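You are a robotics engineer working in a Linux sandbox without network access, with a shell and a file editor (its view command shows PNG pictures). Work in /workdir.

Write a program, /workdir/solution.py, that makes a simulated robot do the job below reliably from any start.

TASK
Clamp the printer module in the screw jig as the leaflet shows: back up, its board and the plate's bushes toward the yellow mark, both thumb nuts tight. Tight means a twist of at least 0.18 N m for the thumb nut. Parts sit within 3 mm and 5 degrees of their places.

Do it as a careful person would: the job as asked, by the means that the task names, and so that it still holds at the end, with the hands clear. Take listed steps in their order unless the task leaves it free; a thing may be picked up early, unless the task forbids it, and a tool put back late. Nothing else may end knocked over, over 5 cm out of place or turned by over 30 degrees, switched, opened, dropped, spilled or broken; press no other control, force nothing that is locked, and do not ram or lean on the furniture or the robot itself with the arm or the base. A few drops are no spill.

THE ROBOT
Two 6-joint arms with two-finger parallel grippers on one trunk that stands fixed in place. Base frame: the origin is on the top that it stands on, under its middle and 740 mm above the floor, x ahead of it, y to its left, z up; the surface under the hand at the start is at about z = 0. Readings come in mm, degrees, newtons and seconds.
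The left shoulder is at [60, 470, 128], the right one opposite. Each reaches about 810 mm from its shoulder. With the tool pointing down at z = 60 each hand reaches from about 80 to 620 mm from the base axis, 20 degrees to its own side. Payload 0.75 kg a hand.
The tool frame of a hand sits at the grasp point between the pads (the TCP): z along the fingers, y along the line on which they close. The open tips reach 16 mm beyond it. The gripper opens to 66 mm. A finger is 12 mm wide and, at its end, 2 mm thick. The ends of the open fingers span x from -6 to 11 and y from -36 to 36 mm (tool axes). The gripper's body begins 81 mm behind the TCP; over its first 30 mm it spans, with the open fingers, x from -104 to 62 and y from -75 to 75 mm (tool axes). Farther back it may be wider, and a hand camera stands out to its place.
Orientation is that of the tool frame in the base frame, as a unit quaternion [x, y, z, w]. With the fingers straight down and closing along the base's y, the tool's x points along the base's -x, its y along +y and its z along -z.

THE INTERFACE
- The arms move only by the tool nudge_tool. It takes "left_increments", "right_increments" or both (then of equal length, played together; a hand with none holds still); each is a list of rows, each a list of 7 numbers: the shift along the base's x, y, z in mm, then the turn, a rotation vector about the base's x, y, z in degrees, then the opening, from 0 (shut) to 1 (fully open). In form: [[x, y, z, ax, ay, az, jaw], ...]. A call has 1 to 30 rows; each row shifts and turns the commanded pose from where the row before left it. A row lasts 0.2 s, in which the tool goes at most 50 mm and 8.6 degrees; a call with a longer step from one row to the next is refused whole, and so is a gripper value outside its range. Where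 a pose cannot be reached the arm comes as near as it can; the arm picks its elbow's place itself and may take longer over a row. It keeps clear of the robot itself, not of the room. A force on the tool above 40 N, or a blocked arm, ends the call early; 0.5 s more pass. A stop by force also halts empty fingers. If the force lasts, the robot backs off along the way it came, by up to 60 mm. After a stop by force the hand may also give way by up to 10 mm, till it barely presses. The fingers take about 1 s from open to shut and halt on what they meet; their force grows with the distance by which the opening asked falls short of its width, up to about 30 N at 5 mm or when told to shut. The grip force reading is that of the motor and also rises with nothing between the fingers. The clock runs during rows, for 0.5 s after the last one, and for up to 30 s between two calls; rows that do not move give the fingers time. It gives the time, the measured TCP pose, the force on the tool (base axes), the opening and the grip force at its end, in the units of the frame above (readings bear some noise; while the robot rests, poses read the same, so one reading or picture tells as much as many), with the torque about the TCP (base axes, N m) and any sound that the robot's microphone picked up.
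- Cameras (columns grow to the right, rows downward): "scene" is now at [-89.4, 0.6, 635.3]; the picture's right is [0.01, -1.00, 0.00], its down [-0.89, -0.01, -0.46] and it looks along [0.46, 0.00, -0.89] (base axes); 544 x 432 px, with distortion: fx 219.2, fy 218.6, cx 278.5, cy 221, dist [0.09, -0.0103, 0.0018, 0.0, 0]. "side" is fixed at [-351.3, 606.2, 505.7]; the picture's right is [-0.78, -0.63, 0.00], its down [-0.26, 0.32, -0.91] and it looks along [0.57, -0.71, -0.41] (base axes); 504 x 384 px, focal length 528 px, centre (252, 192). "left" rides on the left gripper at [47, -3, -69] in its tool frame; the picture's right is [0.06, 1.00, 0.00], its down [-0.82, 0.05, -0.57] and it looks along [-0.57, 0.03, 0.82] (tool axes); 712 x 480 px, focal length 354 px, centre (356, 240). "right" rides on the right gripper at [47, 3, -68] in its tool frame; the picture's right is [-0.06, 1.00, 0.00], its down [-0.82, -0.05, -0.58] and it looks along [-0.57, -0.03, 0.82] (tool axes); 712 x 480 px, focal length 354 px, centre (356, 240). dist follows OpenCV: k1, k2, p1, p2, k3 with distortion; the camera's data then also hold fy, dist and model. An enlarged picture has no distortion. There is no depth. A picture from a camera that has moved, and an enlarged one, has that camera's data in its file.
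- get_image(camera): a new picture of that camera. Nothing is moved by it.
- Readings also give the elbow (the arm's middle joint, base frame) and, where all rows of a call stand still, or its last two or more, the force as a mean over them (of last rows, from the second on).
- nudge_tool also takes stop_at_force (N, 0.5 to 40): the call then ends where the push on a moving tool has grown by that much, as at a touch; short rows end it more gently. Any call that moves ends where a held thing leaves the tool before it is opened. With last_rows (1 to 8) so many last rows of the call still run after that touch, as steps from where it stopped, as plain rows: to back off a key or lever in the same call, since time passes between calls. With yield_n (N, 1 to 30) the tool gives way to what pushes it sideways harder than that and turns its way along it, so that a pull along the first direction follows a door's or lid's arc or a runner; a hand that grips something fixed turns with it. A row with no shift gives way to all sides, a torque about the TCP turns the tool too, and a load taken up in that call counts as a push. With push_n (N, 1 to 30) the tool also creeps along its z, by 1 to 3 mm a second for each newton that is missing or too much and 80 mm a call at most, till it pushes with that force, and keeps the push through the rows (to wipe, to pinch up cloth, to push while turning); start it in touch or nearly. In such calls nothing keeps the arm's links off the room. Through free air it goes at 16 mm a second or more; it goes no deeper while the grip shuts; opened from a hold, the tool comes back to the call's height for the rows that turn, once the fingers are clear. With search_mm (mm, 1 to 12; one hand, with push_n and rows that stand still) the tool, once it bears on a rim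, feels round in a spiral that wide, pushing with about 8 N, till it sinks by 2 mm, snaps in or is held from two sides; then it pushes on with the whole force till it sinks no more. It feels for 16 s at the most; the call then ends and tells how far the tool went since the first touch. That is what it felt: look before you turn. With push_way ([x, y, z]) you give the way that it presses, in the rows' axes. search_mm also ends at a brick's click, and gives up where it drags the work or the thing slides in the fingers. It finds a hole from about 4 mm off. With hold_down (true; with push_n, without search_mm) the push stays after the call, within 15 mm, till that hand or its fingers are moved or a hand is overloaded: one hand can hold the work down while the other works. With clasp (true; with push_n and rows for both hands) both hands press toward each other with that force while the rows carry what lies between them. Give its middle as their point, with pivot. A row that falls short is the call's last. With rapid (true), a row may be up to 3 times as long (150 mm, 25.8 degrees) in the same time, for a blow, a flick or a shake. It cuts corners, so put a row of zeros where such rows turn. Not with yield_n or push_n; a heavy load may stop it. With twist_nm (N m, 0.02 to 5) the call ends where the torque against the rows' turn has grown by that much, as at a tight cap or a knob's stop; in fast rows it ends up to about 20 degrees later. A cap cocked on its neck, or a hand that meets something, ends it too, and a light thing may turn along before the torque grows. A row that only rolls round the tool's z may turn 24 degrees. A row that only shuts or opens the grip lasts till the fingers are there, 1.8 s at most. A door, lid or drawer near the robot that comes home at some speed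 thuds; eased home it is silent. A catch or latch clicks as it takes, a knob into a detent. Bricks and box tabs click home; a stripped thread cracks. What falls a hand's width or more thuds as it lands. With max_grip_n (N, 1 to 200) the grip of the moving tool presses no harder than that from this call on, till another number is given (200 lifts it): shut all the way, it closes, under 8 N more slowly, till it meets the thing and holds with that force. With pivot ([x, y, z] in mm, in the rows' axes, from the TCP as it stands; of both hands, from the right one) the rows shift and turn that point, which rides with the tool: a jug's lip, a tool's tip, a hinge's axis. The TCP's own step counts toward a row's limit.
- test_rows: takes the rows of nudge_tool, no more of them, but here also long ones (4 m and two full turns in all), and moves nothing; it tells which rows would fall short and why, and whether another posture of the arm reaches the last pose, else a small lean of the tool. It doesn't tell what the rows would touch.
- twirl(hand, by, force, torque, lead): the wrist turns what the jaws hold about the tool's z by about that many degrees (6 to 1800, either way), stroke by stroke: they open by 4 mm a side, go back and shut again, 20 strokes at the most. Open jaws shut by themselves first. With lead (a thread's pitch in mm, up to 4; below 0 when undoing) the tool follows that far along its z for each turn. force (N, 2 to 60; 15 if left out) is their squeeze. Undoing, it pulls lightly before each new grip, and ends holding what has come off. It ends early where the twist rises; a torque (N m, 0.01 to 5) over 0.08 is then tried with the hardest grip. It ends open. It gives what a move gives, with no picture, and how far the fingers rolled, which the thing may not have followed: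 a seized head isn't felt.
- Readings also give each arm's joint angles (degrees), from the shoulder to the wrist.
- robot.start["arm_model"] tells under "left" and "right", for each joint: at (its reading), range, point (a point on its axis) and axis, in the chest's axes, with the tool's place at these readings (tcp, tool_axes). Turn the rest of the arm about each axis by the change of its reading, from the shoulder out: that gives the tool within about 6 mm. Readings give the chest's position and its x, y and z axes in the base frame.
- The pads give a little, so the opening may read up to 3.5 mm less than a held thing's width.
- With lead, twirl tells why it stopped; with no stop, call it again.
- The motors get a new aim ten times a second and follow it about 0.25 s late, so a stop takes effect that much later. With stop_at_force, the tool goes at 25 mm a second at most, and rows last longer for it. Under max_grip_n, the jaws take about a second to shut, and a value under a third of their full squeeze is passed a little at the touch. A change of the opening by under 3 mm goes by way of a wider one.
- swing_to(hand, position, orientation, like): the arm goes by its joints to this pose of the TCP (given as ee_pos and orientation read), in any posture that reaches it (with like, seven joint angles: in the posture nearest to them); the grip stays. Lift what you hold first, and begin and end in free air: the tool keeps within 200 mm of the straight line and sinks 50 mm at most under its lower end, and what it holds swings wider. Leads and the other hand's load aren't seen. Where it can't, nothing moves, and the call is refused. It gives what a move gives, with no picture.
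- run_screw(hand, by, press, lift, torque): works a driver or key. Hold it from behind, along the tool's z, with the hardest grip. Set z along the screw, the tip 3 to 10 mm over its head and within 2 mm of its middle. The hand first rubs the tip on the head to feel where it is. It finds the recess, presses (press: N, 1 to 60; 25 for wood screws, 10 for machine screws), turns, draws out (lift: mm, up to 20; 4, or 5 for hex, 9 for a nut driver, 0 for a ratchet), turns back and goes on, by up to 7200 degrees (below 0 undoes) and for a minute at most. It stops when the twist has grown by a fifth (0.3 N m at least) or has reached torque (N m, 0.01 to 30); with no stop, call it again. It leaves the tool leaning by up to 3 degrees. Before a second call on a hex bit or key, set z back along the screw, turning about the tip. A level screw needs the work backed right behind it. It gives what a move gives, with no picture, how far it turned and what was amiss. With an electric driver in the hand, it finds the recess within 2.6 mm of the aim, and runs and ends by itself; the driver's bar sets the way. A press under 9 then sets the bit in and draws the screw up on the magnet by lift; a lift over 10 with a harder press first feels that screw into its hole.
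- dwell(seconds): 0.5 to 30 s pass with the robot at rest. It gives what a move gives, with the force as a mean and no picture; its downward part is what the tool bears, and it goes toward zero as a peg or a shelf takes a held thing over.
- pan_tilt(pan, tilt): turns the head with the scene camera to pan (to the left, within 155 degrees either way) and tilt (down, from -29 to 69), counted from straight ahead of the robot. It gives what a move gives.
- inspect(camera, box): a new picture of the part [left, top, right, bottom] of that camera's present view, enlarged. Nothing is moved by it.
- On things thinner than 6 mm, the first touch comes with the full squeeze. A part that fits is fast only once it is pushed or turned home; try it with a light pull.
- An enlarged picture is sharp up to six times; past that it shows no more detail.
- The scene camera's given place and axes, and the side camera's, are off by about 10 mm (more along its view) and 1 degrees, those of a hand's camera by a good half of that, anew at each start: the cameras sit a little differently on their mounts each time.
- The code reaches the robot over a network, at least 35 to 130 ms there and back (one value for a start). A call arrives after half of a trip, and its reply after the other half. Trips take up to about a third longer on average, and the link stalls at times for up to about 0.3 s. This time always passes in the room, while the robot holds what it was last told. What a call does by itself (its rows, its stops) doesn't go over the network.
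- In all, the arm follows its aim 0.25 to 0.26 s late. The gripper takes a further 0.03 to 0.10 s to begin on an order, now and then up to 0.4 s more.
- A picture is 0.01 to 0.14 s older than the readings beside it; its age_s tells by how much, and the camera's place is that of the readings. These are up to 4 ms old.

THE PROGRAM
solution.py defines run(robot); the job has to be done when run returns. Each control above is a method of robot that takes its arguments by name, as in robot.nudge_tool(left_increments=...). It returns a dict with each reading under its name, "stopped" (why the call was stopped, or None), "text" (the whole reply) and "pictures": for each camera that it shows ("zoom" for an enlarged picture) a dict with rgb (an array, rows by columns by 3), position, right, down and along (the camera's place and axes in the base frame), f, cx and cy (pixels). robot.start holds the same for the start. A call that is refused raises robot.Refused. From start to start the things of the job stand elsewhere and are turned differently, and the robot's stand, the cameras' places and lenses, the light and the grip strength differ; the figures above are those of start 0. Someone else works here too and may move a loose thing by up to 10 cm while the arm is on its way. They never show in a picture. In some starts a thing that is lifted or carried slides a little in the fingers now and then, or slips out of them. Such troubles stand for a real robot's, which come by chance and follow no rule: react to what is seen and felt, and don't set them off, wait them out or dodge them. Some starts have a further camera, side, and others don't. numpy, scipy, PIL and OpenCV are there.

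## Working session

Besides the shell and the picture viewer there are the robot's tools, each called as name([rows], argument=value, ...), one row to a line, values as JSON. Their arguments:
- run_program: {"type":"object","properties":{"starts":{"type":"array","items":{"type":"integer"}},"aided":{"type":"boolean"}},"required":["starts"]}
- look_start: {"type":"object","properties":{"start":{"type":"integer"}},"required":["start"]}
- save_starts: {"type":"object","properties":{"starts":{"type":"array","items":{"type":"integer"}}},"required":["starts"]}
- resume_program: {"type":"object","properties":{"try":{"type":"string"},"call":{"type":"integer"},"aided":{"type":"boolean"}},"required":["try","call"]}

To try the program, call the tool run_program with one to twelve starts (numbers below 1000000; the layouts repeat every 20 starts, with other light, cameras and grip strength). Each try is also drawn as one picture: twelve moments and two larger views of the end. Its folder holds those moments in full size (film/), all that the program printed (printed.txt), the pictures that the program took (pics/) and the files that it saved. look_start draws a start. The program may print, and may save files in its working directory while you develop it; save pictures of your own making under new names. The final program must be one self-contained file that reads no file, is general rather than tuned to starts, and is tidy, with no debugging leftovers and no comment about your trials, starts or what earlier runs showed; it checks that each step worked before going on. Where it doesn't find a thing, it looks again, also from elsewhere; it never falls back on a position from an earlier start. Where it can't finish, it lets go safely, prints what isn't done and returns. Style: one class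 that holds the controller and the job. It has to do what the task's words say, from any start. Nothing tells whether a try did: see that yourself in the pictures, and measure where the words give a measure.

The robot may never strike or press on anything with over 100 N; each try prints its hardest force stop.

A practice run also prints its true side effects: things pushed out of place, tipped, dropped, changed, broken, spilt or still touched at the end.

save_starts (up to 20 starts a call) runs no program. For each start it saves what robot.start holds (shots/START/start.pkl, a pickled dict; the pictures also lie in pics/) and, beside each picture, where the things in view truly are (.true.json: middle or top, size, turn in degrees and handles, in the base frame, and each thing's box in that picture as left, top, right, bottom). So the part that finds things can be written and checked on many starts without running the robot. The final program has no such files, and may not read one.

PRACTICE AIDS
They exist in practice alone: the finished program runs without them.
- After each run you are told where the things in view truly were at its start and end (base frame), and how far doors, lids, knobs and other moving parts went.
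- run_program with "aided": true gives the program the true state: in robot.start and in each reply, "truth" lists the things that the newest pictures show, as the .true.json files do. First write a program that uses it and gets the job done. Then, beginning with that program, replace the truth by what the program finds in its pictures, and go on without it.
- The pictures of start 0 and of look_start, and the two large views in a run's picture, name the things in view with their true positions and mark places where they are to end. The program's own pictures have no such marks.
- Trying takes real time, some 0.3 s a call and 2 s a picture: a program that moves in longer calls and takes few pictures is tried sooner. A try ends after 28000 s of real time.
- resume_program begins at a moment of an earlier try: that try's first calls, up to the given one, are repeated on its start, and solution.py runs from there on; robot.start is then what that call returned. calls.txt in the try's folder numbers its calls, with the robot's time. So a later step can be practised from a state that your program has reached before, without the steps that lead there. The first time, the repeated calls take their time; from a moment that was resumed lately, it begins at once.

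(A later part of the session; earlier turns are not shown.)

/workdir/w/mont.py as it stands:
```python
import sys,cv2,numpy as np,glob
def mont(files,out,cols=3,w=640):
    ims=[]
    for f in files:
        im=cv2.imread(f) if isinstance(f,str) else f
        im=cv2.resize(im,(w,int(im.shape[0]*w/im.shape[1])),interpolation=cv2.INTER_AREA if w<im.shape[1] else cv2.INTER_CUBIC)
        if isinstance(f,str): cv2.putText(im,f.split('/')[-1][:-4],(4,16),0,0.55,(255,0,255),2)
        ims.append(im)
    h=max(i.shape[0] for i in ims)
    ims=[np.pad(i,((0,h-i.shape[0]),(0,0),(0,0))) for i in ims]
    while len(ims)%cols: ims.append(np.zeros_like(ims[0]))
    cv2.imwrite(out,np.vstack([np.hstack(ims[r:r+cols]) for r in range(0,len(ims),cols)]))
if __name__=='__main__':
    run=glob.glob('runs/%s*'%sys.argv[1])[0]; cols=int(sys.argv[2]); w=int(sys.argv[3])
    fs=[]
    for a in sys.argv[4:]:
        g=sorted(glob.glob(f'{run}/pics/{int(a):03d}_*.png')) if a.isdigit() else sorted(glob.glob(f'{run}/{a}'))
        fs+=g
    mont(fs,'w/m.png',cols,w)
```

```bash
cd /workdir && cat src/a_vis.py
```

```text
"""Clamps the printer module in the screw jig: nest, module, guide plate, two thumb nuts."""
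from contextlib import suppress
from types import SimpleNamespace

import cv2
import numpy as np
from scipy.spatial import ConvexHull
from scipy.spatial.transform import Rotation


# ---------------------------------------------------------------- poses (4 x 4, mm and radians)

def pose(shift=(0, 0, 0), turn=(0, 0, 0)):
    """A pose from a shift and a rotation vector."""
    t = np.eye(4)
    t[:3, :3] = cv2.Rodrigues(np.array(turn, float))[0]
    t[:3, 3] = shift
    return t


def level(x, y, z, yaw=0.0):
    """An upright pose, turned by yaw degrees."""
    return pose((x, y, z), (0, 0, np.radians(yaw)))


def pitched(degrees):
    """A pose that is turned about y."""
    return pose(turn=(0, np.radians(degrees), 0))


def inv(t):
    out = np.eye(4)
    out[:3, :3] = t[:3, :3].T
    out[:3, 3] = -t[:3, :3].T @ t[:3, 3]
    return out


def twist(t):
    """The shift and the rotation vector of a pose."""
    return np.r_[t[:3, 3], Rotation.from_matrix(t[:3, :3]).as_rotvec()]


def alike(a, b):
    """Whether two poses are within about 12 mm and 9 degrees of each other."""
    return np.all(np.abs(a - b) < (0.15, 0.15, 0.15, 12))


def apply(t, points):
    return np.asarray(points, float) @ t[:3, :3].T + t[:3, 3]


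def adjoint(t):
    """Carries a small motion from the frame t into the frame that t is given in."""
    out = np.zeros((6, 6))
    out[:3, :3] = out[3:, 3:] = t[:3, :3]
    out[:3, 3:] = np.cross(t[:3, 3], t[:3, :3].T).T
    return out


def spread(mm, degrees):
    """A covariance of a pose from standard deviations, one or three each."""
    return np.diag(np.r_[np.broadcast_to(mm, 3), np.radians(np.broadcast_to(degrees, 3))] ** 2)


# ---------------------------------------------------------------- shapes, made of convex bodies

COLOURS = {"mat": (55, 130, 140), "steel": (185, 190, 195), "brown": (165, 112, 68), "red": (200, 65, 58),
           "yellow": (215, 185, 45), "black": (42, 44, 48), "white": (230, 232, 232), "bore": (105, 80, 15),
           "grey": (105, 110, 114), "brass": (240, 220, 130), "mixed": (0, 0, 0)}
MAT, MIXED = 0, len(COLOURS) - 1


def tint(rgb):
    """Colour as warmth, greenness and lightness, which change little with the light."""
    rgb = np.asarray(rgb, np.float32)
    r, g, b = rgb[..., 0], rgb[..., 1], rgb[..., 2]
    total = r + g + b + 45
    return np.stack([(r - b) / total, (g - (r + b) / 2) / total, 0.22 * np.log(total)], -1)


TINTS = tint(list(COLOURS.values()))


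def box(colour, xs, ys, zs, bevel=0.0, holes=()):
    """A block, with a bevel round its top and upright holes (x, y, radius)."""
    rings = [(0, zs[0]), (0, zs[1] - bevel), (bevel, zs[1])]
    return colour, [(x, y, z) for b, z in rings for x in (min(xs) + b, max(xs) - b)
                    for y in (min(ys) + b, max(ys) - b)], holes


def disc(colour, x, y, radius, zs, bevel=0.0, holes=(), sides=24):
    angles = np.arange(sides) * 2 * np.pi / sides
    rings = [(radius, zs[0]), (radius, zs[1] - bevel), (radius - bevel, zs[1])]
    k = 2 / (1 + np.cos(np.pi / sides))
    return colour, [(x + k * r * np.cos(a), y + k * r * np.sin(a), z) for r, z in rings for a in angles], holes


def bar(colour, xs, profile):
    """A prism along x, from the corners (y, z) of its profile."""
    return colour, [(x, y, z) for x in xs for y, z in profile], ()


def arc(y, z, radius, degrees):
    return [(y + radius * np.cos(a), z + radius * np.sin(a)) for a in np.radians(degrees)]


def shape(*bodies):
    """The planes, bounds, edges and rims of convex bodies, each given as colour, corners and holes."""
    planes, bounds, edges, rims = [], [], [], []
    for n, (_, corners, holes) in enumerate(bodies):
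        hull = ConvexHull(np.unique(np.round(corners, 6), axis=0))
        faces = hull.equations
        planes.append(faces[np.unique(faces.round(3), axis=0, return_index=True)[1]])
        bounds.append(np.c_[np.r_[np.eye(3), -np.eye(3)], np.r_[-hull.max_bound, hull.min_bound]])
        for i, (triangle, beside) in enumerate(zip(hull.simplices, hull.neighbors)):
            for k, j in enumerate(beside):
                if i < j and faces[i, :3] @ faces[j, :3] < 0.99999:
                    edges.append(np.r_[hull.points[np.delete(triangle, k)].ravel(), faces[i, :3], faces[j, :3], n])
        for x, y, radius in holes:
            for z in (hull.min_bound[2], hull.max_bound[2]):
                for a in np.arange(32) * np.pi / 16:
                    c, s = np.cos(a), np.sin(a)
                    rims.append((x + radius * c, y + radius * s, z, -s, c, 0, n, radius * np.pi / 16))
    return SimpleNamespace(planes=planes, bounds=bounds, edges=np.array(edges), rims=np.reshape(rims, (-1, 8)),
                           colours=np.array([list(COLOURS).index(body[0]) for body in bodies]),
                           corners=np.vstack([body[1] for body in bodies]), holes=[body[2] for body in bodies])


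def cast(model, at, rays):
    """Depth and colour of what rays from the camera meet first on a shape that is at this pose."""
    eye, rays = inv(at)[:3, 3], np.float32(at[:3, :3].T @ rays.T)
    nearness, colour = np.full(rays.shape[1], 1e-9, np.float32), np.full(rays.shape[1], MAT)
    for planes, own, holes in zip(model.planes, model.colours, model.holes):
        gaps = planes[:, :3] @ eye + planes[:, 3] + 1e-9
        crossing = np.float32(planes[:, :3] / -gaps[:, None]) @ rays
        enter, leave = crossing[gaps > 0].min(0, initial=1), crossing[gaps < 0].max(0, initial=1e-9)
        hit = (enter > leave) & (enter > nearness)
        for x, y, radius in holes:
            ends = [np.hypot(*((eye[:2] - (x, y))[:, None] + rays[:2, hit] / end[hit])) for end in (enter, leave)]
            hit[hit] = np.maximum(*ends) > radius
        nearness[hit], colour[hit] = enter[hit], own
    return 1 / nearness, colour


# ---------------------------------------------------------------- pictures

def white_balance(rgb):
    """Gains that take a camera's colour cast out, from how it shows the mat."""
    hue, strength, light = cv2.split(cv2.cvtColor(np.float32(rgb), cv2.COLOR_RGB2HSV))
    mat = (hue > 160) & (hue < 215) & (strength > 0.35) & (light > 40)
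    gains = (61, 123, 135) / np.median(rgb[mat], 0) if mat.mean() > 0.05 else np.ones(3)
    return gains / gains.min()


def prepare(picture, gains=1):
    """A picture without distortion, with its tints and the camera's pose as given."""
    rgb = np.minimum(np.float32(picture["rgb"] * gains), 255)
    f, centre = picture["f"], np.array([picture["cx"], picture["cy"]], float)
    if picture.get("dist") is not None:
        lens = np.array([[f, 0, centre[0] - 0.5], [0, picture.get("fy", f), centre[1] - 0.5], [0, 0, 1]])
        ideal = lens.copy()
        ideal[1, 1] = f
        rgb = cv2.undistort(rgb, lens, np.array(picture["dist"], float), None, ideal)
    given = np.eye(4)
    given[:3, :3] = Rotation.from_matrix(np.c_[picture["right"], picture["down"], picture["along"]]).as_matrix()
    given[:3, 3] = picture["position"]
    smooth = cv2.GaussianBlur(rgb, (0, 0), 0.6)
    return SimpleNamespace(rgb=smooth, tints=tint(smooth), f=f, centre=centre - 0.5, given=given,
                           size=np.array(rgb.shape[1::-1]))


def project(view, points):
    return view.centre + view.f * points[..., :2] / np.maximum(points[..., 2:], 1.0)


def rays_of(view, pixels):
    return np.c_[(pixels - view.centre) / view.f, np.ones(len(pixels))]


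def sample(image, pixels):
    pixels = pixels.astype(np.float32)
    return cv2.remap(image, pixels[..., 0], pixels[..., 1], cv2.INTER_LINEAR, borderMode=cv2.BORDER_REPLICATE)


def outline(view, model, at, others=(), step=4.0):
    """Points of a shape, in its own frame, where the view must show a border between two colours.

    others may hide it: each a shape, its pose, and whether that is given in this shape's frame or the camera's."""
    eye = inv(at)[:3, 3]
    e = model.edges
    e = e[np.sum((e[:, :3] - eye) * e[:, 6:9], 1) * np.sum((e[:, :3] - eye) * e[:, 9:12], 1) < 0]
    run = e[:, 3:6] - e[:, :3]
    length = np.linalg.norm(run, axis=1)
    pitch = step * max(apply(at, model.corners)[:, 2].mean(), 40) / view.f
    marks = np.arange(pitch / 2, length.sum(), pitch)
    k = np.searchsorted(np.cumsum(length), marks)
    rims = model.rims[::max(1, int(pitch / model.rims[0, 7]))] if len(model.rims) else model.rims
    points = np.r_[e[k, 3:6] - run[k] * ((np.cumsum(length)[k] - marks) / length[k])[:, None], rims[:, :3]]
    along = np.r_[run[k] / length[k, None], rims[:, 3:6]]
    own = model.colours[np.r_[e[k, 12], rims[:, 6]].astype(int)]

    seen = apply(at, points)
    pixels = project(view, seen)
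    keep = (seen[:, 2] > 15) & np.all((pixels > 4) & (pixels < view.size - 5), 1) & (own != MIXED)
    points, along, own, seen, pixels = points[keep], along[keep], own[keep], seen[keep], pixels[keep]
    normals = (project(view, apply(at, points + 0.05 * along)) - pixels)[:, ::-1] * (1, -1)
    normals /= np.linalg.norm(normals, axis=1)[:, None] + 1e-12

    rays = rays_of(view, (pixels[:, None] + normals[:, None] * np.c_[[-2.5, -0.4, 0.4, 2.5]]).reshape(-1, 2))
    depth, colour = cast(model, at, rays)
    mine = colour != MAT
    for other, there, rides in others:
        d, c = cast(other, at @ there if rides else there, rays)
        mine &= d >= depth
        colour, depth = np.where(d < depth, c, colour), np.minimum(d, depth)
    colour, depth, mine = colour.reshape(-1, 4), depth.reshape(-1, 4), mine.reshape(-1, 4)
    flip = colour[:, 1] != own
    for table in (colour, depth, mine):
        table[flip] = table[flip, ::-1]
    normals[flip] *= -1
    keep = ((colour[:, 0] == own) & (colour[:, 1] == own) & mine[:, 1] & (colour[:, 2] == colour[:, 3])
            & (colour[:, 2] != own) & (colour[:, 2] != MIXED) & (depth[:, 2] > seen[:, 2] - 2)
            & (depth[:, 1] > seen[:, 2] - 8))
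    change = TINTS[colour[keep, 2]] - TINTS[own[keep]]
    return SimpleNamespace(points=points[keep], normals=normals[keep], inside=own[keep], outside=colour[keep, 2],
                           change=change / np.sum(change ** 2, 1)[:, None])


def borders(view, line, at, reach):
    """Where the picture shows each point's border, within reach pixels, and whether it shows one."""
    pixels = project(view, apply(at, line.points))
    half = int(2 * reach) + 8
    offsets = np.arange(-half, half + 1) / 2
    spots = pixels[:, None] + line.normals[:, None] * offsets[:, None]
    sideways = line.normals[:, None, ::-1] * (1, -1)
    rgb = sum(sample(view.rgb, spots + k * sideways) for k in (-1, 0, 1)) / 3
    profile = np.sum(tint(rgb) * line.change[:, None], 2)
    rise = profile[:, 8:] - profile[:, :-8]
    sharp = np.linalg.norm(rgb[:, 2:] - rgb[:, :-2], axis=2)
    before, peak, after = sharp[:, 2:-4], sharp[:, 3:-3], sharp[:, 4:-2]
    offsets = offsets[4:-4]
    score = np.clip(rise, 0, 0.7) * np.sqrt(peak) * np.exp(-0.5 * (offsets / reach) ** 2)
    score *= (peak >= before) & (peak > after) & (rise > 0.15) & (peak > 4)
    rows, best = np.arange(len(pixels)), score.argmax(1)
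    a, b, c = before[rows, best], peak[rows, best], after[rows, best]
    shift = offsets[best] + 0.25 * (a - c) / np.minimum(a - 2 * b + c, -1e-6)
    found = score[rows, best] > 0
    return pixels + line.normals * np.where(found, shift, 0)[:, None], found


def slopes(view, line, at):
    """How far each point's border moves across itself in the picture with each motion of the shape."""
    seen = apply(at, line.points)
    pull = np.c_[line.normals, -np.sum(line.normals * seen[:, :2], 1) / seen[:, 2]]
    pull = pull * (view.f / seen[:, 2:]) @ at[:3, :3]
    return np.c_[pull, np.cross(line.points, pull)]


def fit(view, model, guess, doubt, others):
    """The pose of a shape in the camera's frame that fits the picture's borders, with its information.

    doubt is the covariance of guess in the shape's frame."""
    at, prior = rough(view, model, guess, doubt, others), np.linalg.inv(doubt)
    for span in (6, 4, 2.5):
        line = outline(view, model, at, others, step=6.0 if span > 4 else 4.0)
        if len(line.points) < 8:
            return SimpleNamespace(at=at, support=0.0, count=0)
        target, found = borders(view, line, at, span)
        for scale in (span / 2, span / 3, span / 5, span / 6):
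            miss = np.sum((target - project(view, apply(at, line.points))) * line.normals, 1)
            slope = slopes(view, line, at)
            weight = found / (1 + (miss / scale) ** 2) ** 2 / (3 * scale) ** 2
            info = slope.T * weight @ slope
            step = np.linalg.solve(info + prior, slope.T @ (weight * miss) - prior @ twist(inv(guess) @ at))
            at = at @ pose(step[:3], step[3:])
    good = found & (np.abs(miss) < 1.5)
    share, worth = np.minimum(1, 30 / np.bincount(line.inside)[line.inside]), min(1, 80 / len(good))
    return SimpleNamespace(at=at, info=worth * info, pull=worth * (info + prior) @ twist(inv(guess) @ at),
                           support=np.average(good, weights=share), count=int(good.sum()))


def rough(view, model, guess, doubt, others):
    """The pose, among many drawn from the doubt about guess, that brings the outline nearest to its borders."""
    chance, best, cloud = np.random.default_rng(0), np.zeros(6), 3 * doubt
    for _ in range(7):
        line = outline(view, model, guess @ pose(best[:3], best[3:]), others, step=9.0)
        if len(line.points) < 8:
            break
        draws = np.r_[[best], chance.multivariate_normal(best, cloud, 700)]
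        moved = line.points @ Rotation.from_rotvec(draws[:, 3:]).as_matrix().transpose(0, 2, 1) + draws[:, None, :3]
        pixels = project(view, apply(guess, moved))
        scatter = np.median(np.linalg.norm(pixels - pixels[0], axis=2))
        if scatter < 3:
            break
        gap = np.clip(scatter / 4, 2, 14)
        blurred = cv2.GaussianBlur(view.tints, (0, 0), gap / 2)
        rise = sample(blurred, pixels + gap * line.normals) - sample(blurred, pixels - gap * line.normals)
        far = np.sum(draws @ np.linalg.inv(doubt) * draws, 1)
        order = np.argsort(0.004 * far - np.clip(np.sum(rise * line.change, 2), -0.3, 0.8).mean(1))
        best, cloud = draws[order[0]], np.cov(draws[order[:25]].T) + 0.03 * cloud
    return guess @ pose(best[:3], best[3:])


def stud_top(view, at, middle):
    """Like a fit, for the flat top of a bright stud: an even disc, bordered all round, near this point of a shape."""
    steps, angles = np.arange(-5, 5.1, 0.2), np.arange(24) * np.pi / 12
    shifts = np.array([(x, y, 0) for x in steps for y in steps if np.hypot(x, y) < 5])
    ring = np.c_[np.cos(angles), np.sin(angles), 0 * angles]
    core, inside, outside = [sample(view.rgb, project(view, apply(at, middle + shifts[:, None] + radius * ring)))
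                             for radius in (0.6, 1.4, 2.4)]
    uneven = np.linalg.norm(inside - core.mean(1, keepdims=True), axis=2).mean(1)
    score = np.log(np.linalg.norm(outside - inside, axis=2) + 1).mean(1) - np.log(uneven + 10)
    best, ray = shifts[score.argmax()], middle - inv(at)[:3, 3]
    rival = score[np.linalg.norm(shifts - best, axis=1) > 1.5].max()
    slope = np.c_[np.eye(2), -ray[:2] / ray[2]] @ adjoint(pose(-middle))[:3]
    return SimpleNamespace(info=slope.T @ slope / 0.2 ** 2, pull=slope.T @ best[:2] / 0.2 ** 2,
                           good=score.max() > max(rival + 0.15, 0.9))


def colours_in(rgb, shown=True):
    """For each colour, where a picture shows it."""
    hue, strength, light = cv2.split(cv2.cvtColor(rgb, cv2.COLOR_RGB2HSV))
    mat = shown & (hue > 150) & (hue < 215) & (strength > 0.12)
    usual, vivid = (np.median(light[mat]), min(np.median(strength[mat]), 0.55)) if mat.any() else (128, 0.55)
    masks = {"mat": mat & ((strength > 0.72 * vivid) | (light > 0.9 * usual)),
             "white": (strength < 0.25) & (light > 0.9 * usual),
             "black": (strength < 0.8 * vivid) & (light < 0.9 * usual),
             "red": ((hue > 340) | (hue < 14)) & (strength > 0.3),
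             "brown": (hue > 14) & (hue < 42) & (strength > 0.2),
             "yellow": (hue > 42) & (hue < 90) & (strength > 0.2) & (light > 0.6 * usual)}
    glare = ((hue > 35) & (hue < 150) & (strength > 0.03) | (strength < 0.1) & (light > 243)) & (light > 1.1 * usual)
    masks["brass"] = masks["yellow"] | glare
    return {colour: (mask & shown).astype(np.float32) for colour, mask in masks.items()}


def matches(view, camera, model, spot, attitudes, floor):
    """For each attitude, the pose near the spot in which a shape's colours cover the view's best; the best first."""
    middle = (model.corners.min(0) + model.corners.max(0)) / 2
    radius = np.linalg.norm(model.corners - middle, axis=1).max()
    seen, half = apply(inv(camera), spot), 30 + int(30 * min(1, 50 / radius))
    cell = view.f * radius / seen[2] / 29
    grid = project(view, seen) + cell * np.dstack(np.mgrid[-half:half + 1, -half:half + 1][::-1])
    masks = {colour: sample(cv2.GaussianBlur(mask, (0, 0), cell / 3), grid)
             for colour, mask in colours_in(view.rgb).items()}
    masks["steel"], masks["mixed"] = masks["white"], (1 - masks["mat"]) / 2
    merits = {n: 1.5 * masks.get(colour, masks["mixed"]) - 0.5 * masks["mat"] - 0.5
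              for n, colour in enumerate(COLOURS) if n in model.colours}

    def stand(attitude, pixel):
        ray = camera[:3, :3] @ rays_of(view, pixel[None])[0]
        height = floor + model.corners[:, 2].min() - apply(attitude, model.corners - middle)[:, 2].min()
        return pose(camera[:3, 3] + ray * (height - camera[2, 3]) / ray[2]) @ attitude @ pose(-middle)

    rays, found = rays_of(view, grid[half - 30:half + 31, half - 30:half + 31].reshape(-1, 2)), []
    for attitude in attitudes:
        stencil = cast(model, inv(camera) @ stand(attitude, grid[half, half]), rays)[1].reshape(61, 61)
        score = sum(cv2.matchTemplate(merit, np.float32(stencil == n), cv2.TM_CCORR) for n, merit in merits.items())
        _, best, _, (column, row) = cv2.minMaxLoc(score)
        found.append((best, stand(attitude, grid[row + 30, column + 30])))
    return [at for best, at in sorted(found, key=lambda entry: -entry[0]) if best > 0]


GRID = 3.0
TABLE = np.stack(np.meshgrid(np.arange(-60, 660, GRID), np.arange(-600, 600, GRID), indexing="ij"), -1)


def table_colours(view, camera):
    """For each colour, the points of the table's grid where the view shows it."""
    seen = apply(inv(camera), np.dstack([TABLE, np.full(TABLE.shape[:2], 10.0)]))
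    pixels = project(view, seen)
    return colours_in(sample(view.rgb, pixels),
                      (seen[..., 2] > 20) & np.all((pixels > 0) & (pixels < view.size - 1), 2))


def mat_edge(view, camera, side):
    """How far to one side the mat is seen to go; beyond that a wall may stand."""
    ys = np.arange(300, 800, 5)
    seen = apply(inv(camera), [[(x, side * y, 0) for y in ys] for x in range(200, 480, 5)])
    hue, strength, _ = cv2.split(cv2.cvtColor(sample(view.rgb, project(view, seen)), cv2.COLOR_RGB2HSV))
    strength *= (hue > 150) & (hue < 215)
    return ys[np.mean(strength > 0.7 * np.percentile(strength, 92), 0) > 0.1].max(initial=0)


def patches(masks, colour, size, front=False):
    """Middles and turns of patches of this colour and size with mat round them, or in front, the likeliest first."""
    apart = (masks["mat"] + 1 - masks[colour]) / 2
    half = int(np.hypot(*size) / 2 / GRID) + 7
    offsets = GRID * np.dstack(np.mgrid[-half:half + 1, -half:half + 1])
    turns, scores = np.arange(-30, 31, 2) if front else np.arange(-90, 90, 6) if size[0] != size[1] else [0], []
    for turn in turns:
        local = offsets @ level(0, 0, 0, turn)[:2, :2]
        beyond = np.max(np.abs(local) - np.array(size) / 2, 2)
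        core, ring = beyond < 0, (beyond > 7) & (beyond < 19) & ((local[..., 0] < -size[0] / 2) | (not front))
        scores.append(cv2.filter2D(masks[colour], -1, core / core.sum(), borderType=cv2.BORDER_CONSTANT)
                      * cv2.filter2D(apart, -1, ring / ring.sum(), borderType=cv2.BORDER_CONSTANT) ** 2)
    score, found = np.max(scores, 0), []
    while len(found) < 4 and score.max() > 0.08:
        cell = np.unravel_index(score.argmax(), score.shape)
        found.append((*TABLE[cell], turns[np.argmax([s[cell] for s in scores])]))
        score[np.linalg.norm(TABLE - TABLE[cell], axis=2) < size[0]] = 0
    return found
```

```bash
cd /workdir && ls runs/046_start4004 | head -80; grep -vE "^\S+     (step|dip|trim)" runs/046_start4004/notes.txt | cut -c1-220 | tail -90
```

```text
calls.txt
film
film.png
log.pkl
notes.txt
pics
printed.txt
solution.py
v006.jpg
v007.jpg
v008.jpg
v009.jpg
v010.jpg
v011.jpg
v012.jpg
v013.jpg
v015.jpg
v017.jpg
v019.jpg
v021.jpg
v023.jpg
v026.jpg
v028.jpg
v030.jpg
v036.jpg
v042.jpg
v055.jpg
v056.jpg
v057.jpg
v058.jpg
v059.jpg
v060.jpg
v061.jpg
v062.jpg
v063.jpg
v064.jpg
v065.jpg
v066.jpg
v069.jpg
v071.jpg
v073.jpg
v081.jpg
v086.jpg
v088.jpg
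v090.jpg
v094.jpg
v096.jpg
v115.jpg
v120.jpg
v122.jpg
v125.jpg
v131.jpg
v136.jpg
v138.jpg
v140.jpg
v144.jpg
v146.jpg
v158.jpg
v164.jpg
v166.jpg
v168.jpg
v177.jpg
v178.jpg
v179.jpg
v180.jpg
v181.jpg
v182.jpg
v183.jpg
v185.jpg
v189.jpg
v190.jpg
v191.jpg
v192.jpg
v193.jpg
v194.jpg
v195.jpg
v197.jpg
v201.jpg
v202.jpg
v203.jpg
[136|170]   see module l sup 0.91 n 306 sur 0.35 [-0.05  0.07 -0.    0.24  0.04  0.05] 
[136|170]   see+ module l sup 0.91 n 309 sur 0.12 [-0.07  0.09 -0.    0.3   0.09  0.07] 
[136|170]   see jig l sup 0.73 n 33 sur 1.68 [ 0.75 -7.22 -4.04 -0.43  0.29 -0.46] 
[136|170]   true [] est [262.76 -46.88  89.92] off [-55.7  -51.17  73.51   0.69  -0.28   0.52] placed
[138|172]   see module l sup 0.94 n 335 sur 0.09 [-0.    0.02  0.    0.05  0.01 -0.03] 
[138|172]   see jig l sup 0.78 n 82 sur 1.42 [-1.56 -3.05 -0.34 -0.21  0.05 -0.27] 
[138|172]   true [] est [371.73 -46.32  75.71] off [-56.15  58.04  59.29   0.51  -0.2    0.31] placed
[140|174]   see module l sup 0.94 n 339 sur 0.18 [-0.06  0.03 -0.01  0.1  -0.02 -0.02] 
[140|174]   see jig l sup 1.0 n 33 sur 1.1 [ 0.92 -1.71  1.56 -0.02 -0.15 -0.06] 
[140|174]   true [] est [ 314.76 -101.16   73.82] off [-0.83  1.28 57.32 -0.09  0.08 -0.07] placed
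[144|179]   see module l sup 0.94 n 336 sur 0.07 [0.01 0.   0.01 0.02 0.04 0.02] 
[144|179]   see jig l sup 1.0 n 73 sur 0.47 [ 0.05 -0.09  0.33 -0.05  0.04  0.24] 
[144|179]   true [] est [ 315.79 -102.94   36.54] off [ 0.99  2.38 20.04  0.47 -0.15 -0.  ] placed
[146|180]   see module l sup 0.94 n 334 sur 0.06 [-0.    0.01  0.    0.01  0.04  0.02] 
[146|180]   see jig l sup 1.0 n 72 sur 0.22 [-0.08 -0.08  0.01 -0.02  0.05  0.08] 
[146|180]   true [] est [ 314.04 -101.16   36.58] off [-0.74  0.64 20.08 -0.03  0.46 -0.2 ] placed
[153|190]   slid in [-0.2   0.5   1.15 -0.05  0.04  0.12]
[155|192] grip left 66 -> 66.0 0.1
[158|195]   see jig l sup 0.86 n 235 sur 0.59 [-0.51  0.4  -0.55  0.1  -0.19  0.06] 
[158|195]   see module l sup 0.96 n 238 sur 1.07 [ 0.64  0.11 -0.59  0.74 -1.02  0.33] 
[158|195] placed module True [ 0.34  0.45  0.92  0.48 -0.67  0.47]
[158|195] PLAN plate [ 189.08 -257.89    0.01] right cost 0.27 grasp [ 0.   3.4 26. ] [-0. -1. -0.] to jig [ 0.   0.  49.5] 0.1s
[164|210]   see plate r sup 0.92 n 168 sur 1.62 [-0.71  1.14 -4.57  0.03  0.19  0.06] 
[166|212]   see plate r sup 0.91 n 202 sur 0.5 [ 0.17  0.56  0.14  0.07 -0.08  0.12] 
[166|212]   see+ plate r sup 0.9 n 200 sur 0.15 [ 0.18  0.57  0.12  0.14 -0.07  0.13] 
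[168|214]   see plate r sup 0.07 n 12 sur 0.73 [-1.   -0.02 -0.27  0.03 -0.   -0.03] BAD
[168|214]   see+ plate r sup 0.1 n 28 sur 1.76 [-1.41  5.25  2.27  0.5   2.08 -5.77] BAD
[168|214] TROUBLE the plate is not where it was
[170|216] grip right 52 -> 52.2 0.1
[179|229] FIND plate True [ 142.31 -333.95    0.01] up [-0. -0.  1.] tilt 0 4 [(0.94, 179), (0.94, 179), (0.94, 179)] 4.0s true []
[181|229] FIND nut 1 True [ 428.64 -142.12   -0.  ] up [-0.  0.  1.] tilt 0 6 [(0.97, 181), (0.76, 181), (0.73, 181)] 2.5s true []
[183|229] FIND nut 2 True [ 352.1  -243.35   -0.01] up [-0.  0.  1.] tilt 0 6 [(0.97, 183), (0.74, 183), (0.58, 183)] 2.5s true []
[185|234] TROUBLE no hand can take the plate to the jig
[187|237] grip right 52 -> 52.2 0.1
[191|238] FIND plate True [ 142.6  -334.      0.01] up [-0. -0.  1.] tilt 0 4 [(0.95, 191), (0.95, 191), (0.95, 191)] 3.8s true []
[193|238] FIND nut 1 True [ 428.84 -142.08   -0.  ] up [-0.  0.  1.] tilt 0 6 [(0.97, 193), (0.73, 193), (0.73, 193)] 2.5s true []
[195|238] FIND nut 2 True [ 352.3  -243.35   -0.  ] up [-0.  0.  1.] tilt 0 6 [(0.97, 195), (0.74, 195), (0.54, 195)] 2.4s true []
[197|243] TROUBLE no hand can take the plate to the jig
[199|247] grip right 52 -> 52.2 0.0
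[203|248] FIND plate True [ 142.69 -334.02    0.01] up [-0. -0.  1.] tilt 0 4 [(0.95, 203), (0.95, 203), (0.95, 203)] 4.0s true []
[205|248] FIND nut 1 True [ 429.18 -142.12   -0.  ] up [-0.  0.  1.] tilt 0 6 [(0.97, 205), (0.74, 205), (0.69, 205)] 2.6s true []
[207|248] FIND nut 2 True [ 352.43 -243.31   -0.  ] up [-0.  0.  1.] tilt 0 6 [(0.95, 207), (0.74, 207), (0.58, 207)] 2.6s true []
[209|252] TROUBLE no hand can take the plate to the jig
[211|256] grip right 52 -> 52.2 0.1
[215|257] FIND plate True [ 142.8  -334.      0.01] up [-0. -0.  1.] tilt 0 4 [(0.95, 215), (0.95, 215), (0.95, 215)] 4.1s true []
[217|257] FIND nut 1 True [ 429.3  -142.11   -0.  ] up [-0.  0.  1.] tilt 0 6 [(0.97, 217), (0.74, 217), (0.68, 217)] 2.5s true []
[219|257] FIND nut 2 True [ 352.54 -243.29   -0.  ] up [-0.  0.  1.] tilt 0 6 [(0.97, 219), (0.75, 219), (0.58, 219)] 2.2s true []
[221|261] TROUBLE no hand can take the plate to the jig
[223|265] grip right 52 -> 52.2 0.1
[227|266] FIND plate True [ 142.81 -334.01    0.01] up [-0. -0.  1.] tilt 0 4 [(0.95, 227), (0.95, 227), (0.94, 227)] 4.0s true []
[229|266] FIND nut 1 True [ 429.39 -142.15   -0.  ] up [-0.  0.  1.] tilt 0 6 [(0.97, 229), (0.74, 229), (0.71, 229)] 2.5s true []
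[231|266] FIND nut 2 True [ 352.57 -243.33   -0.  ] up [-0.  0.  1.] tilt 0 6 [(0.95, 231), (0.74, 231), (0.6, 231)] 2.3s true []
[233|270] TROUBLE no hand can take the plate to the jig
[235|274] grip right 52 -> 52.2 0.0
[239|275] FIND plate True [ 142.89 -333.99    0.01] up [-0. -0.  1.] tilt 0 4 [(0.94, 239), (0.94, 239), (0.94, 239)] 4.1s true []
[241|275] FIND nut 1 True [ 429.47 -142.14   -0.  ] up [-0.  0.  1.] tilt 0 6 [(0.97, 241), (0.74, 241), (0.73, 241)] 3.2s true []
[243|275] FIND nut 2 True [ 352.66 -243.33   -0.01] up [-0.  0.  1.] tilt 0 6 [(0.95, 243), (0.74, 243), (0.62, 243)] 3.6s true []
[245|279] TROUBLE no hand can take the plate to the jig
[247|284] grip right 52 -> 52.2 0.0
[251|285] FIND plate True [ 142.9  -334.01    0.01] up [-0. -0.  1.] tilt 0 4 [(0.95, 251), (0.95, 251), (0.94, 251)] 3.9s true []
[253|285] FIND nut 1 True [ 429.58 -142.16   -0.  ] up [-0.  0.  1.] tilt 0 6 [(0.97, 253), (0.74, 253), (0.73, 253)] 2.9s true []
[255|285] FIND nut 2 True [ 352.71 -243.35   -0.  ] up [-0.  0.  1.] tilt 0 6 [(0.95, 255), (0.75, 255), (0.58, 255)] 2.7s true []
[257|289] TROUBLE no hand can take the plate to the jig
[259|293] grip right 52 -> 52.2 0.0
[263|294] FIND plate True [ 142.98 -334.      0.01] up [-0. -0.  1.] tilt 0 4 [(0.95, 263), (0.95, 263), (0.94, 263)] 4.6s true []
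[265|294] FIND nut 1 True [ 429.64 -142.16   -0.  ] up [-0.  0.  1.] tilt 0 6 [(0.97, 265), (0.74, 265), (0.73, 265)] 3.4s true []
[267|294] FIND nut 2 True [ 352.78 -243.35   -0.01] up [-0.  0.  1.] tilt 0 6 [(0.95, 267), (0.75, 267), (0.56, 267)] 3.3s true []
[269|298] TROUBLE no hand can take the plate to the jig
[271|303] grip right 52 -> 52.2 0.1
[275|304] FIND plate True [ 143.04 -334.01    0.01] up [-0. -0.  1.] tilt 0 4 [(0.95, 275), (0.95, 275), (0.95, 275)] 4.5s true []
[277|304] FIND nut 1 True [ 429.72 -142.14   -0.  ] up [-0.  0.  1.] tilt 0 6 [(0.97, 277), (0.74, 277), (0.7, 277)] 3.2s true []
[279|304] FIND nut 2 True [ 352.84 -243.34   -0.  ] up [-0.  0.  1.] tilt 0 6 [(0.95, 279), (0.74, 279), (0.62, 279)] 2.6s true []
[281|308] TROUBLE no hand can take the plate to the jig
[283|312] grip right 52 -> 52.2 0.1
[287|313] FIND plate True [ 143.09 -334.02    0.01] up [-0. -0.  1.] tilt 0 4 [(0.95, 287), (0.95, 287), (0.94, 287)] 4.4s true []
[289|313] FIND nut 1 True [ 429.77 -142.12   -0.  ] up [-0.  0.  1.] tilt 0 6 [(0.97, 289), (0.74, 289), (0.67, 289)] 2.5s true []
[291|313] FIND nut 2 True [ 352.89 -243.33   -0.  ] up [-0.  0.  1.] tilt 0 6 [(0.95, 291), (0.74, 291), (0.6, 291)] 2.8s true []
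[293|317] TROUBLE no hand can take the plate to the jig
[295|321] grip right 52 -> 52.2 0.1
[299|322] FIND plate True [ 143.13 -334.02    0.01] up [-0. -0.  1.] tilt 0 4 [(0.95, 299), (0.95, 299), (0.95, 299)] 4.8s true []
[301|322] FIND nut 1 True [ 429.84 -142.1    -0.  ] up [-0.  0.  1.] tilt 0 6 [(0.97, 301), (0.74, 301), (0.71, 301)] 3.0s true []
[303|322] FIND nut 2 True [ 352.97 -243.32   -0.01] up [-0.  0.  1.] tilt 0 6 [(0.95, 303), (0.75, 303), (0.6, 303)] 3.0s true []
[305|327] TROUBLE no hand can take the plate to the jig
[307|331] grip right 52 -> 52.2 0.0
[310|332]   see jig s sup 0.97 n 309 sur 0.46 [ 0.1   0.12 -0.14  0.16  0.09  0.08] 
[310|332]   see nest s sup 0.94 n 173 sur 1.39 [-0.72  0.47 -0.08  0.21 -0.29 -0.3 ] 
[310|332]   see module s sup 0.41 n 42 sur 0.54 [ 0.2   0.04  0.06 -0.04  0.25 -0.18] BAD
[310|332]   see+ module s sup 0.84 n 80 sur 1.16 [ 2.23  0.11  0.01 -0.07  0.3  -0.84] 
[310|332] left offsets [ 0.72  1.48 -2.7  -1.45  0.86  2.8 ] mount [-5.26 -1.13  3.81 -0.15  0.28 -0.25]
[310|332] right offsets [-0.98 -1.91  2.01 -0.45 -0.31 -0.94] mount [-4.86  6.54 -3.84  0.65 -0.11 -0.44]
```

```bash
cd /workdir && awk -F'[|[]' '$2>=144 && $2<=166' runs/046_start4004/notes.txt | cut -c1-240; cat runs/046_start4004/printed.txt | tail -20; cat w/ov.py
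```

```text
[144|179]   see module l sup 0.94 n 336 sur 0.07 [0.01 0.   0.01 0.02 0.04 0.02] 
[144|179]   see jig l sup 1.0 n 73 sur 0.47 [ 0.05 -0.09  0.33 -0.05  0.04  0.24] 
[144|179]   true [] est [ 315.79 -102.94   36.54] off [ 0.99  2.38 20.04  0.47 -0.15 -0.  ] placed
[145|180]     step l 2.7 left [-0.6  -0.8   0.91 -0.44 -0.06  0.17] lag [-0.08 -3.39  0.82  0.43 -0.27  0.13] F [10.8, -19.2, -1.3]
[146|180]   see module l sup 0.94 n 334 sur 0.06 [-0.    0.01  0.    0.01  0.04  0.02] 
[146|180]   see jig l sup 1.0 n 72 sur 0.22 [-0.08 -0.08  0.01 -0.02  0.05  0.08] 
[146|180]   true [] est [ 314.04 -101.16   36.58] off [-0.74  0.64 20.08 -0.03  0.46 -0.2 ] placed
[147|182]     trim [ 0.    0.27 -0.27  0.  ] -> [ 2.09 -0.21 23.32 -0.24 -0.36 -0.06] -1.17 [-8.7, 15.1, -4.9]
[148|183]     trim [ 0.   -0.17  0.1   0.  ] -> [ 1.75  0.34 23.21 -0.15 -0.27 -0.13] -1.38 [4.4, -8.8, 0.0]
[149|185]     trim [ 0.   -0.08  0.09  0.  ] -> [ 0.73  0.64 22.02  0.02 -0.11 -0.11] -1.18 [-1.1, 2.8, -1.6]
[150|186]     dip  [0.37 0.   0.   0.  ] -> [-0.67  0.02 15.95 -0.3   0.55 -0.1 ] -0.19 [-7.6, 13.1, -0.1]
[151|187]     dip  [0.36 0.   0.   0.  ] -> [-1.36 -0.38 10.89 -0.54  0.97 -0.07] -0.12 [-0.3, 0.5, 2.6]
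[152|188]     step l 4.6 left [ 0.2  -0.58  1.37  0.04 -0.13 -0.12] lag [ 0.   -2.93 -0.3   0.16  0.05 -0.1 ] F [6.4, -12.0, -3.0]
[153|190]     step l 3.1 left [-0.5  -0.2   0.85 -0.04 -0.05 -0.12] lag [ 0.06 -0.47 -0.28 -0.03 -0.28 -0.2 ] F [-1.6, 2.3, 5.4]
[153|190]   slid in [-0.2   0.5   1.15 -0.05  0.04  0.12]
[155|192] grip left 66 -> 66.0 0.1
[156|194]     step l 20.0 left [-0.01  0.49 -0.85 -0.09 -0.03  0.08] lag [-0.05 -3.3  -0.25  0.02 -0.12  0.02] F [-1.1, 0.4, -6.2]
[157|195]     step l 50.3 left [-0.14 -0.12  1.61 -0.01  0.05 -0.09] lag [-0.06 -0.24 -1.34  0.05  0.7   0.05] F [-12.3, 22.1, -5.5]
[158|195]   see jig l sup 0.86 n 235 sur 0.59 [-0.51  0.4  -0.55  0.1  -0.19  0.06] 
[158|195]   see module l sup 0.96 n 238 sur 1.07 [ 0.64  0.11 -0.59  0.74 -1.02  0.33] 
[158|195] placed module True [ 0.34  0.45  0.92  0.48 -0.67  0.47]
[158|195] PLAN plate [ 189.08 -257.89    0.01] right cost 0.27 grasp [ 0.   3.4 26. ] [-0. -1. -0.] to jig [ 0.   0.  49.5] 0.1s
[160|202]     step l 488.0 left [-0.06  0.1  -3.48  0.35  0.36  0.15] lag [-0.01 -1.58 -0.55 -0.28  0.15  0.36] F [0.2, 0.1, -6.3]
[163|210]     step r 174.6 left [ 0.66 -0.58 -0.4  -0.29 -0.23  0.22] lag [ 0.25 -0.16  0.02 -0.13 -0.25 -0.26] F [-1.5, -1.7, 3.4]
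[164|210]   see plate r sup 0.92 n 168 sur 1.62 [-0.71  1.14 -4.57  0.03  0.19  0.06] 
[165|212]     step r 71.4 left [-0.43 -0.83 -2.53 -0.42  0.3   0.09] lag [ 0.16  0.26  0.12 -0.19 -0.3   0.15] F [1.5, -0.3, 5.3]
[166|212]   see plate r sup 0.91 n 202 sur 0.5 [ 0.17  0.56  0.14  0.07 -0.08  0.12] 
[166|212]   see+ plate r sup 0.9 n 200 sur 0.15 [ 0.18  0.57  0.12  0.14 -0.07  0.13] 
Not done: the plate is not in the jig; the nut 1 is not in the jig; the nut 2 is not in the jig
troubles ['the plate is not where it was', 'no hand can take the plate to the jig', 'no hand can take the plate to the jig', 'no hand can take the plate to the jig', 'no hand can take the plate to the jig', 'no hand can take the plate to the jig', 'no hand can take the plate to the jig', 'no hand can take the plate to the jig', 'no hand can take the plate to the jig', 'no hand can take the plate to the jig', 'no hand can take the plate to the jig', 'no hand can take the plate to the jig']
"""usage: ov.py RUN cols width n:name ...   (refit=1 to refit with the present code)"""
import sys,pickle,glob,os; sys.path.insert(0,'.'); sys.path.insert(0,'w')
import solution as S, numpy as np, cv2
from types import SimpleNamespace as N
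from mont import mont
def load(run):
    d=glob.glob(f'/workdir/runs/{run}*')[0]; L=pickle.load(open(d+'/log.pkl','rb')); L['dir']=d; return L
def view(L,f):
    rgb=cv2.imread('%s/v%03d.jpg'%(L['dir'],f['n']))[...,::-1].astype(np.float32)
    return N(rgb=rgb,tints=S.tint(rgb),f=f['f'],centre=f['centre'],size=np.array(rgb.shape[1::-1]),given=f['given'])
def model(f,name): return S.fingers(f["widths"][name]) if name in S.HANDS else S.shape_of(name,S.inv(f["frames"][None])@f["frames"][name])
def others(f,rides=True):
    fr=f['frames']; rest=lambda o: rides and o not in S.HANDS and f['parent'][o] not in S.HANDS and f['camera']!='scene camera'
    return [(model(f,o),S.inv(fr[f['name']])@fr[o],True) if rest(o) and rest(f['name']) else (model(f,o),fr[o],False) for o in S.HANDS+('jig',)+S.LOOSE if o!=f['name'] and o in fr and (f['camera']==o+' camera' or o not in S.HANDS and np.linalg.norm(fr[o][:3,3]-fr[f['name']][:3,3])<200)]
def draw(v,r,crop=True,txt='',m=None,o=()):
    if m is not None:
        r.line=S.outline(v,m,r.at,o)
        if len(r.line.points): t,r.found=S.borders(v,r.line,r.at,2.5); r.miss=np.linalg.norm(t-S.project(v,S.apply(r.at,r.line.points)),axis=1)
        else: del r.line
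    k=3; im=cv2.resize(np.ascontiguousarray(v.rgb[...,::-1]).astype(np.uint8),None,fx=k,fy=k,interpolation=cv2.INTER_CUBIC)
    if hasattr(r,'line'):
        px=S.project(v,S.apply(r.at,r.line.points))
        for p,ok in zip(px,r.found&(np.abs(r.miss)<1.5)): cv2.circle(im,tuple(np.round(((p+0.5)*k-0.5)*16).astype(int).tolist()),30,(0,255,0) if ok else (255,0,255),-1,cv2.LINE_AA,4)
        if crop:
            c=(px.max(0)+px.min(0))/2*k; h=max(np.ptp(px[:,0])*0.75,np.ptp(px[:,1]))*k*0.6+30; h=min(h,240*k)
            im=cv2.getRectSubPix(im,(int(h*2.66),int(h*2)),tuple(np.clip(c,(h*1.33,h),np.array(im.shape[1::-1])-(h*1.33,h))))
    im=cv2.resize(im,(800,int(800*im.shape[0]/im.shape[1])),interpolation=cv2.INTER_AREA); cv2.putText(im,txt,(5,22),0,0.8,(255,0,255),2)
    return im
if __name__=='__main__':
    L=load(sys.argv[1]); ims=[]
    for a in sys.argv[4:]:
        n,name=a.split(':'); f=max([f for f in L['fits'] if f['n']==int(n) and f['name'].startswith(name)],key=lambda f:f['seen'].support); v=view(L,f); r=f['seen']
        if os.environ.get('refit'):
            m=model(f,f['name']); r=S.fit(v,m,f['guess'],f['doubt']+S.spread(.6,.5),others(f))
        ims.append(draw(v,r,txt='%s %.2f'%(a,r.support),m=model(f,f['name']),o=others(f)))
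    mont(ims,'w/m.png',int(sys.argv[2]),int(sys.argv[3]))
```

```bash
cd /workdir && python3 w/ov.py 046_start4004 2 700 146:module 158:module 158:jig 310:module; ls runs/046_start4004/pics | tail -5; ls runs/046_start4004/film
```

```text
334_scene.png
338_scene.json
338_scene.png
339_zoom.json
339_zoom.png
00_0s.png
01_30s.png
02_69s.png
03_99s.png
04_140s.png
05_202s.png
06_234s.png
07_261s.png
08_289s.png
09_309s.png
10_323s.png
11_332s.png
```

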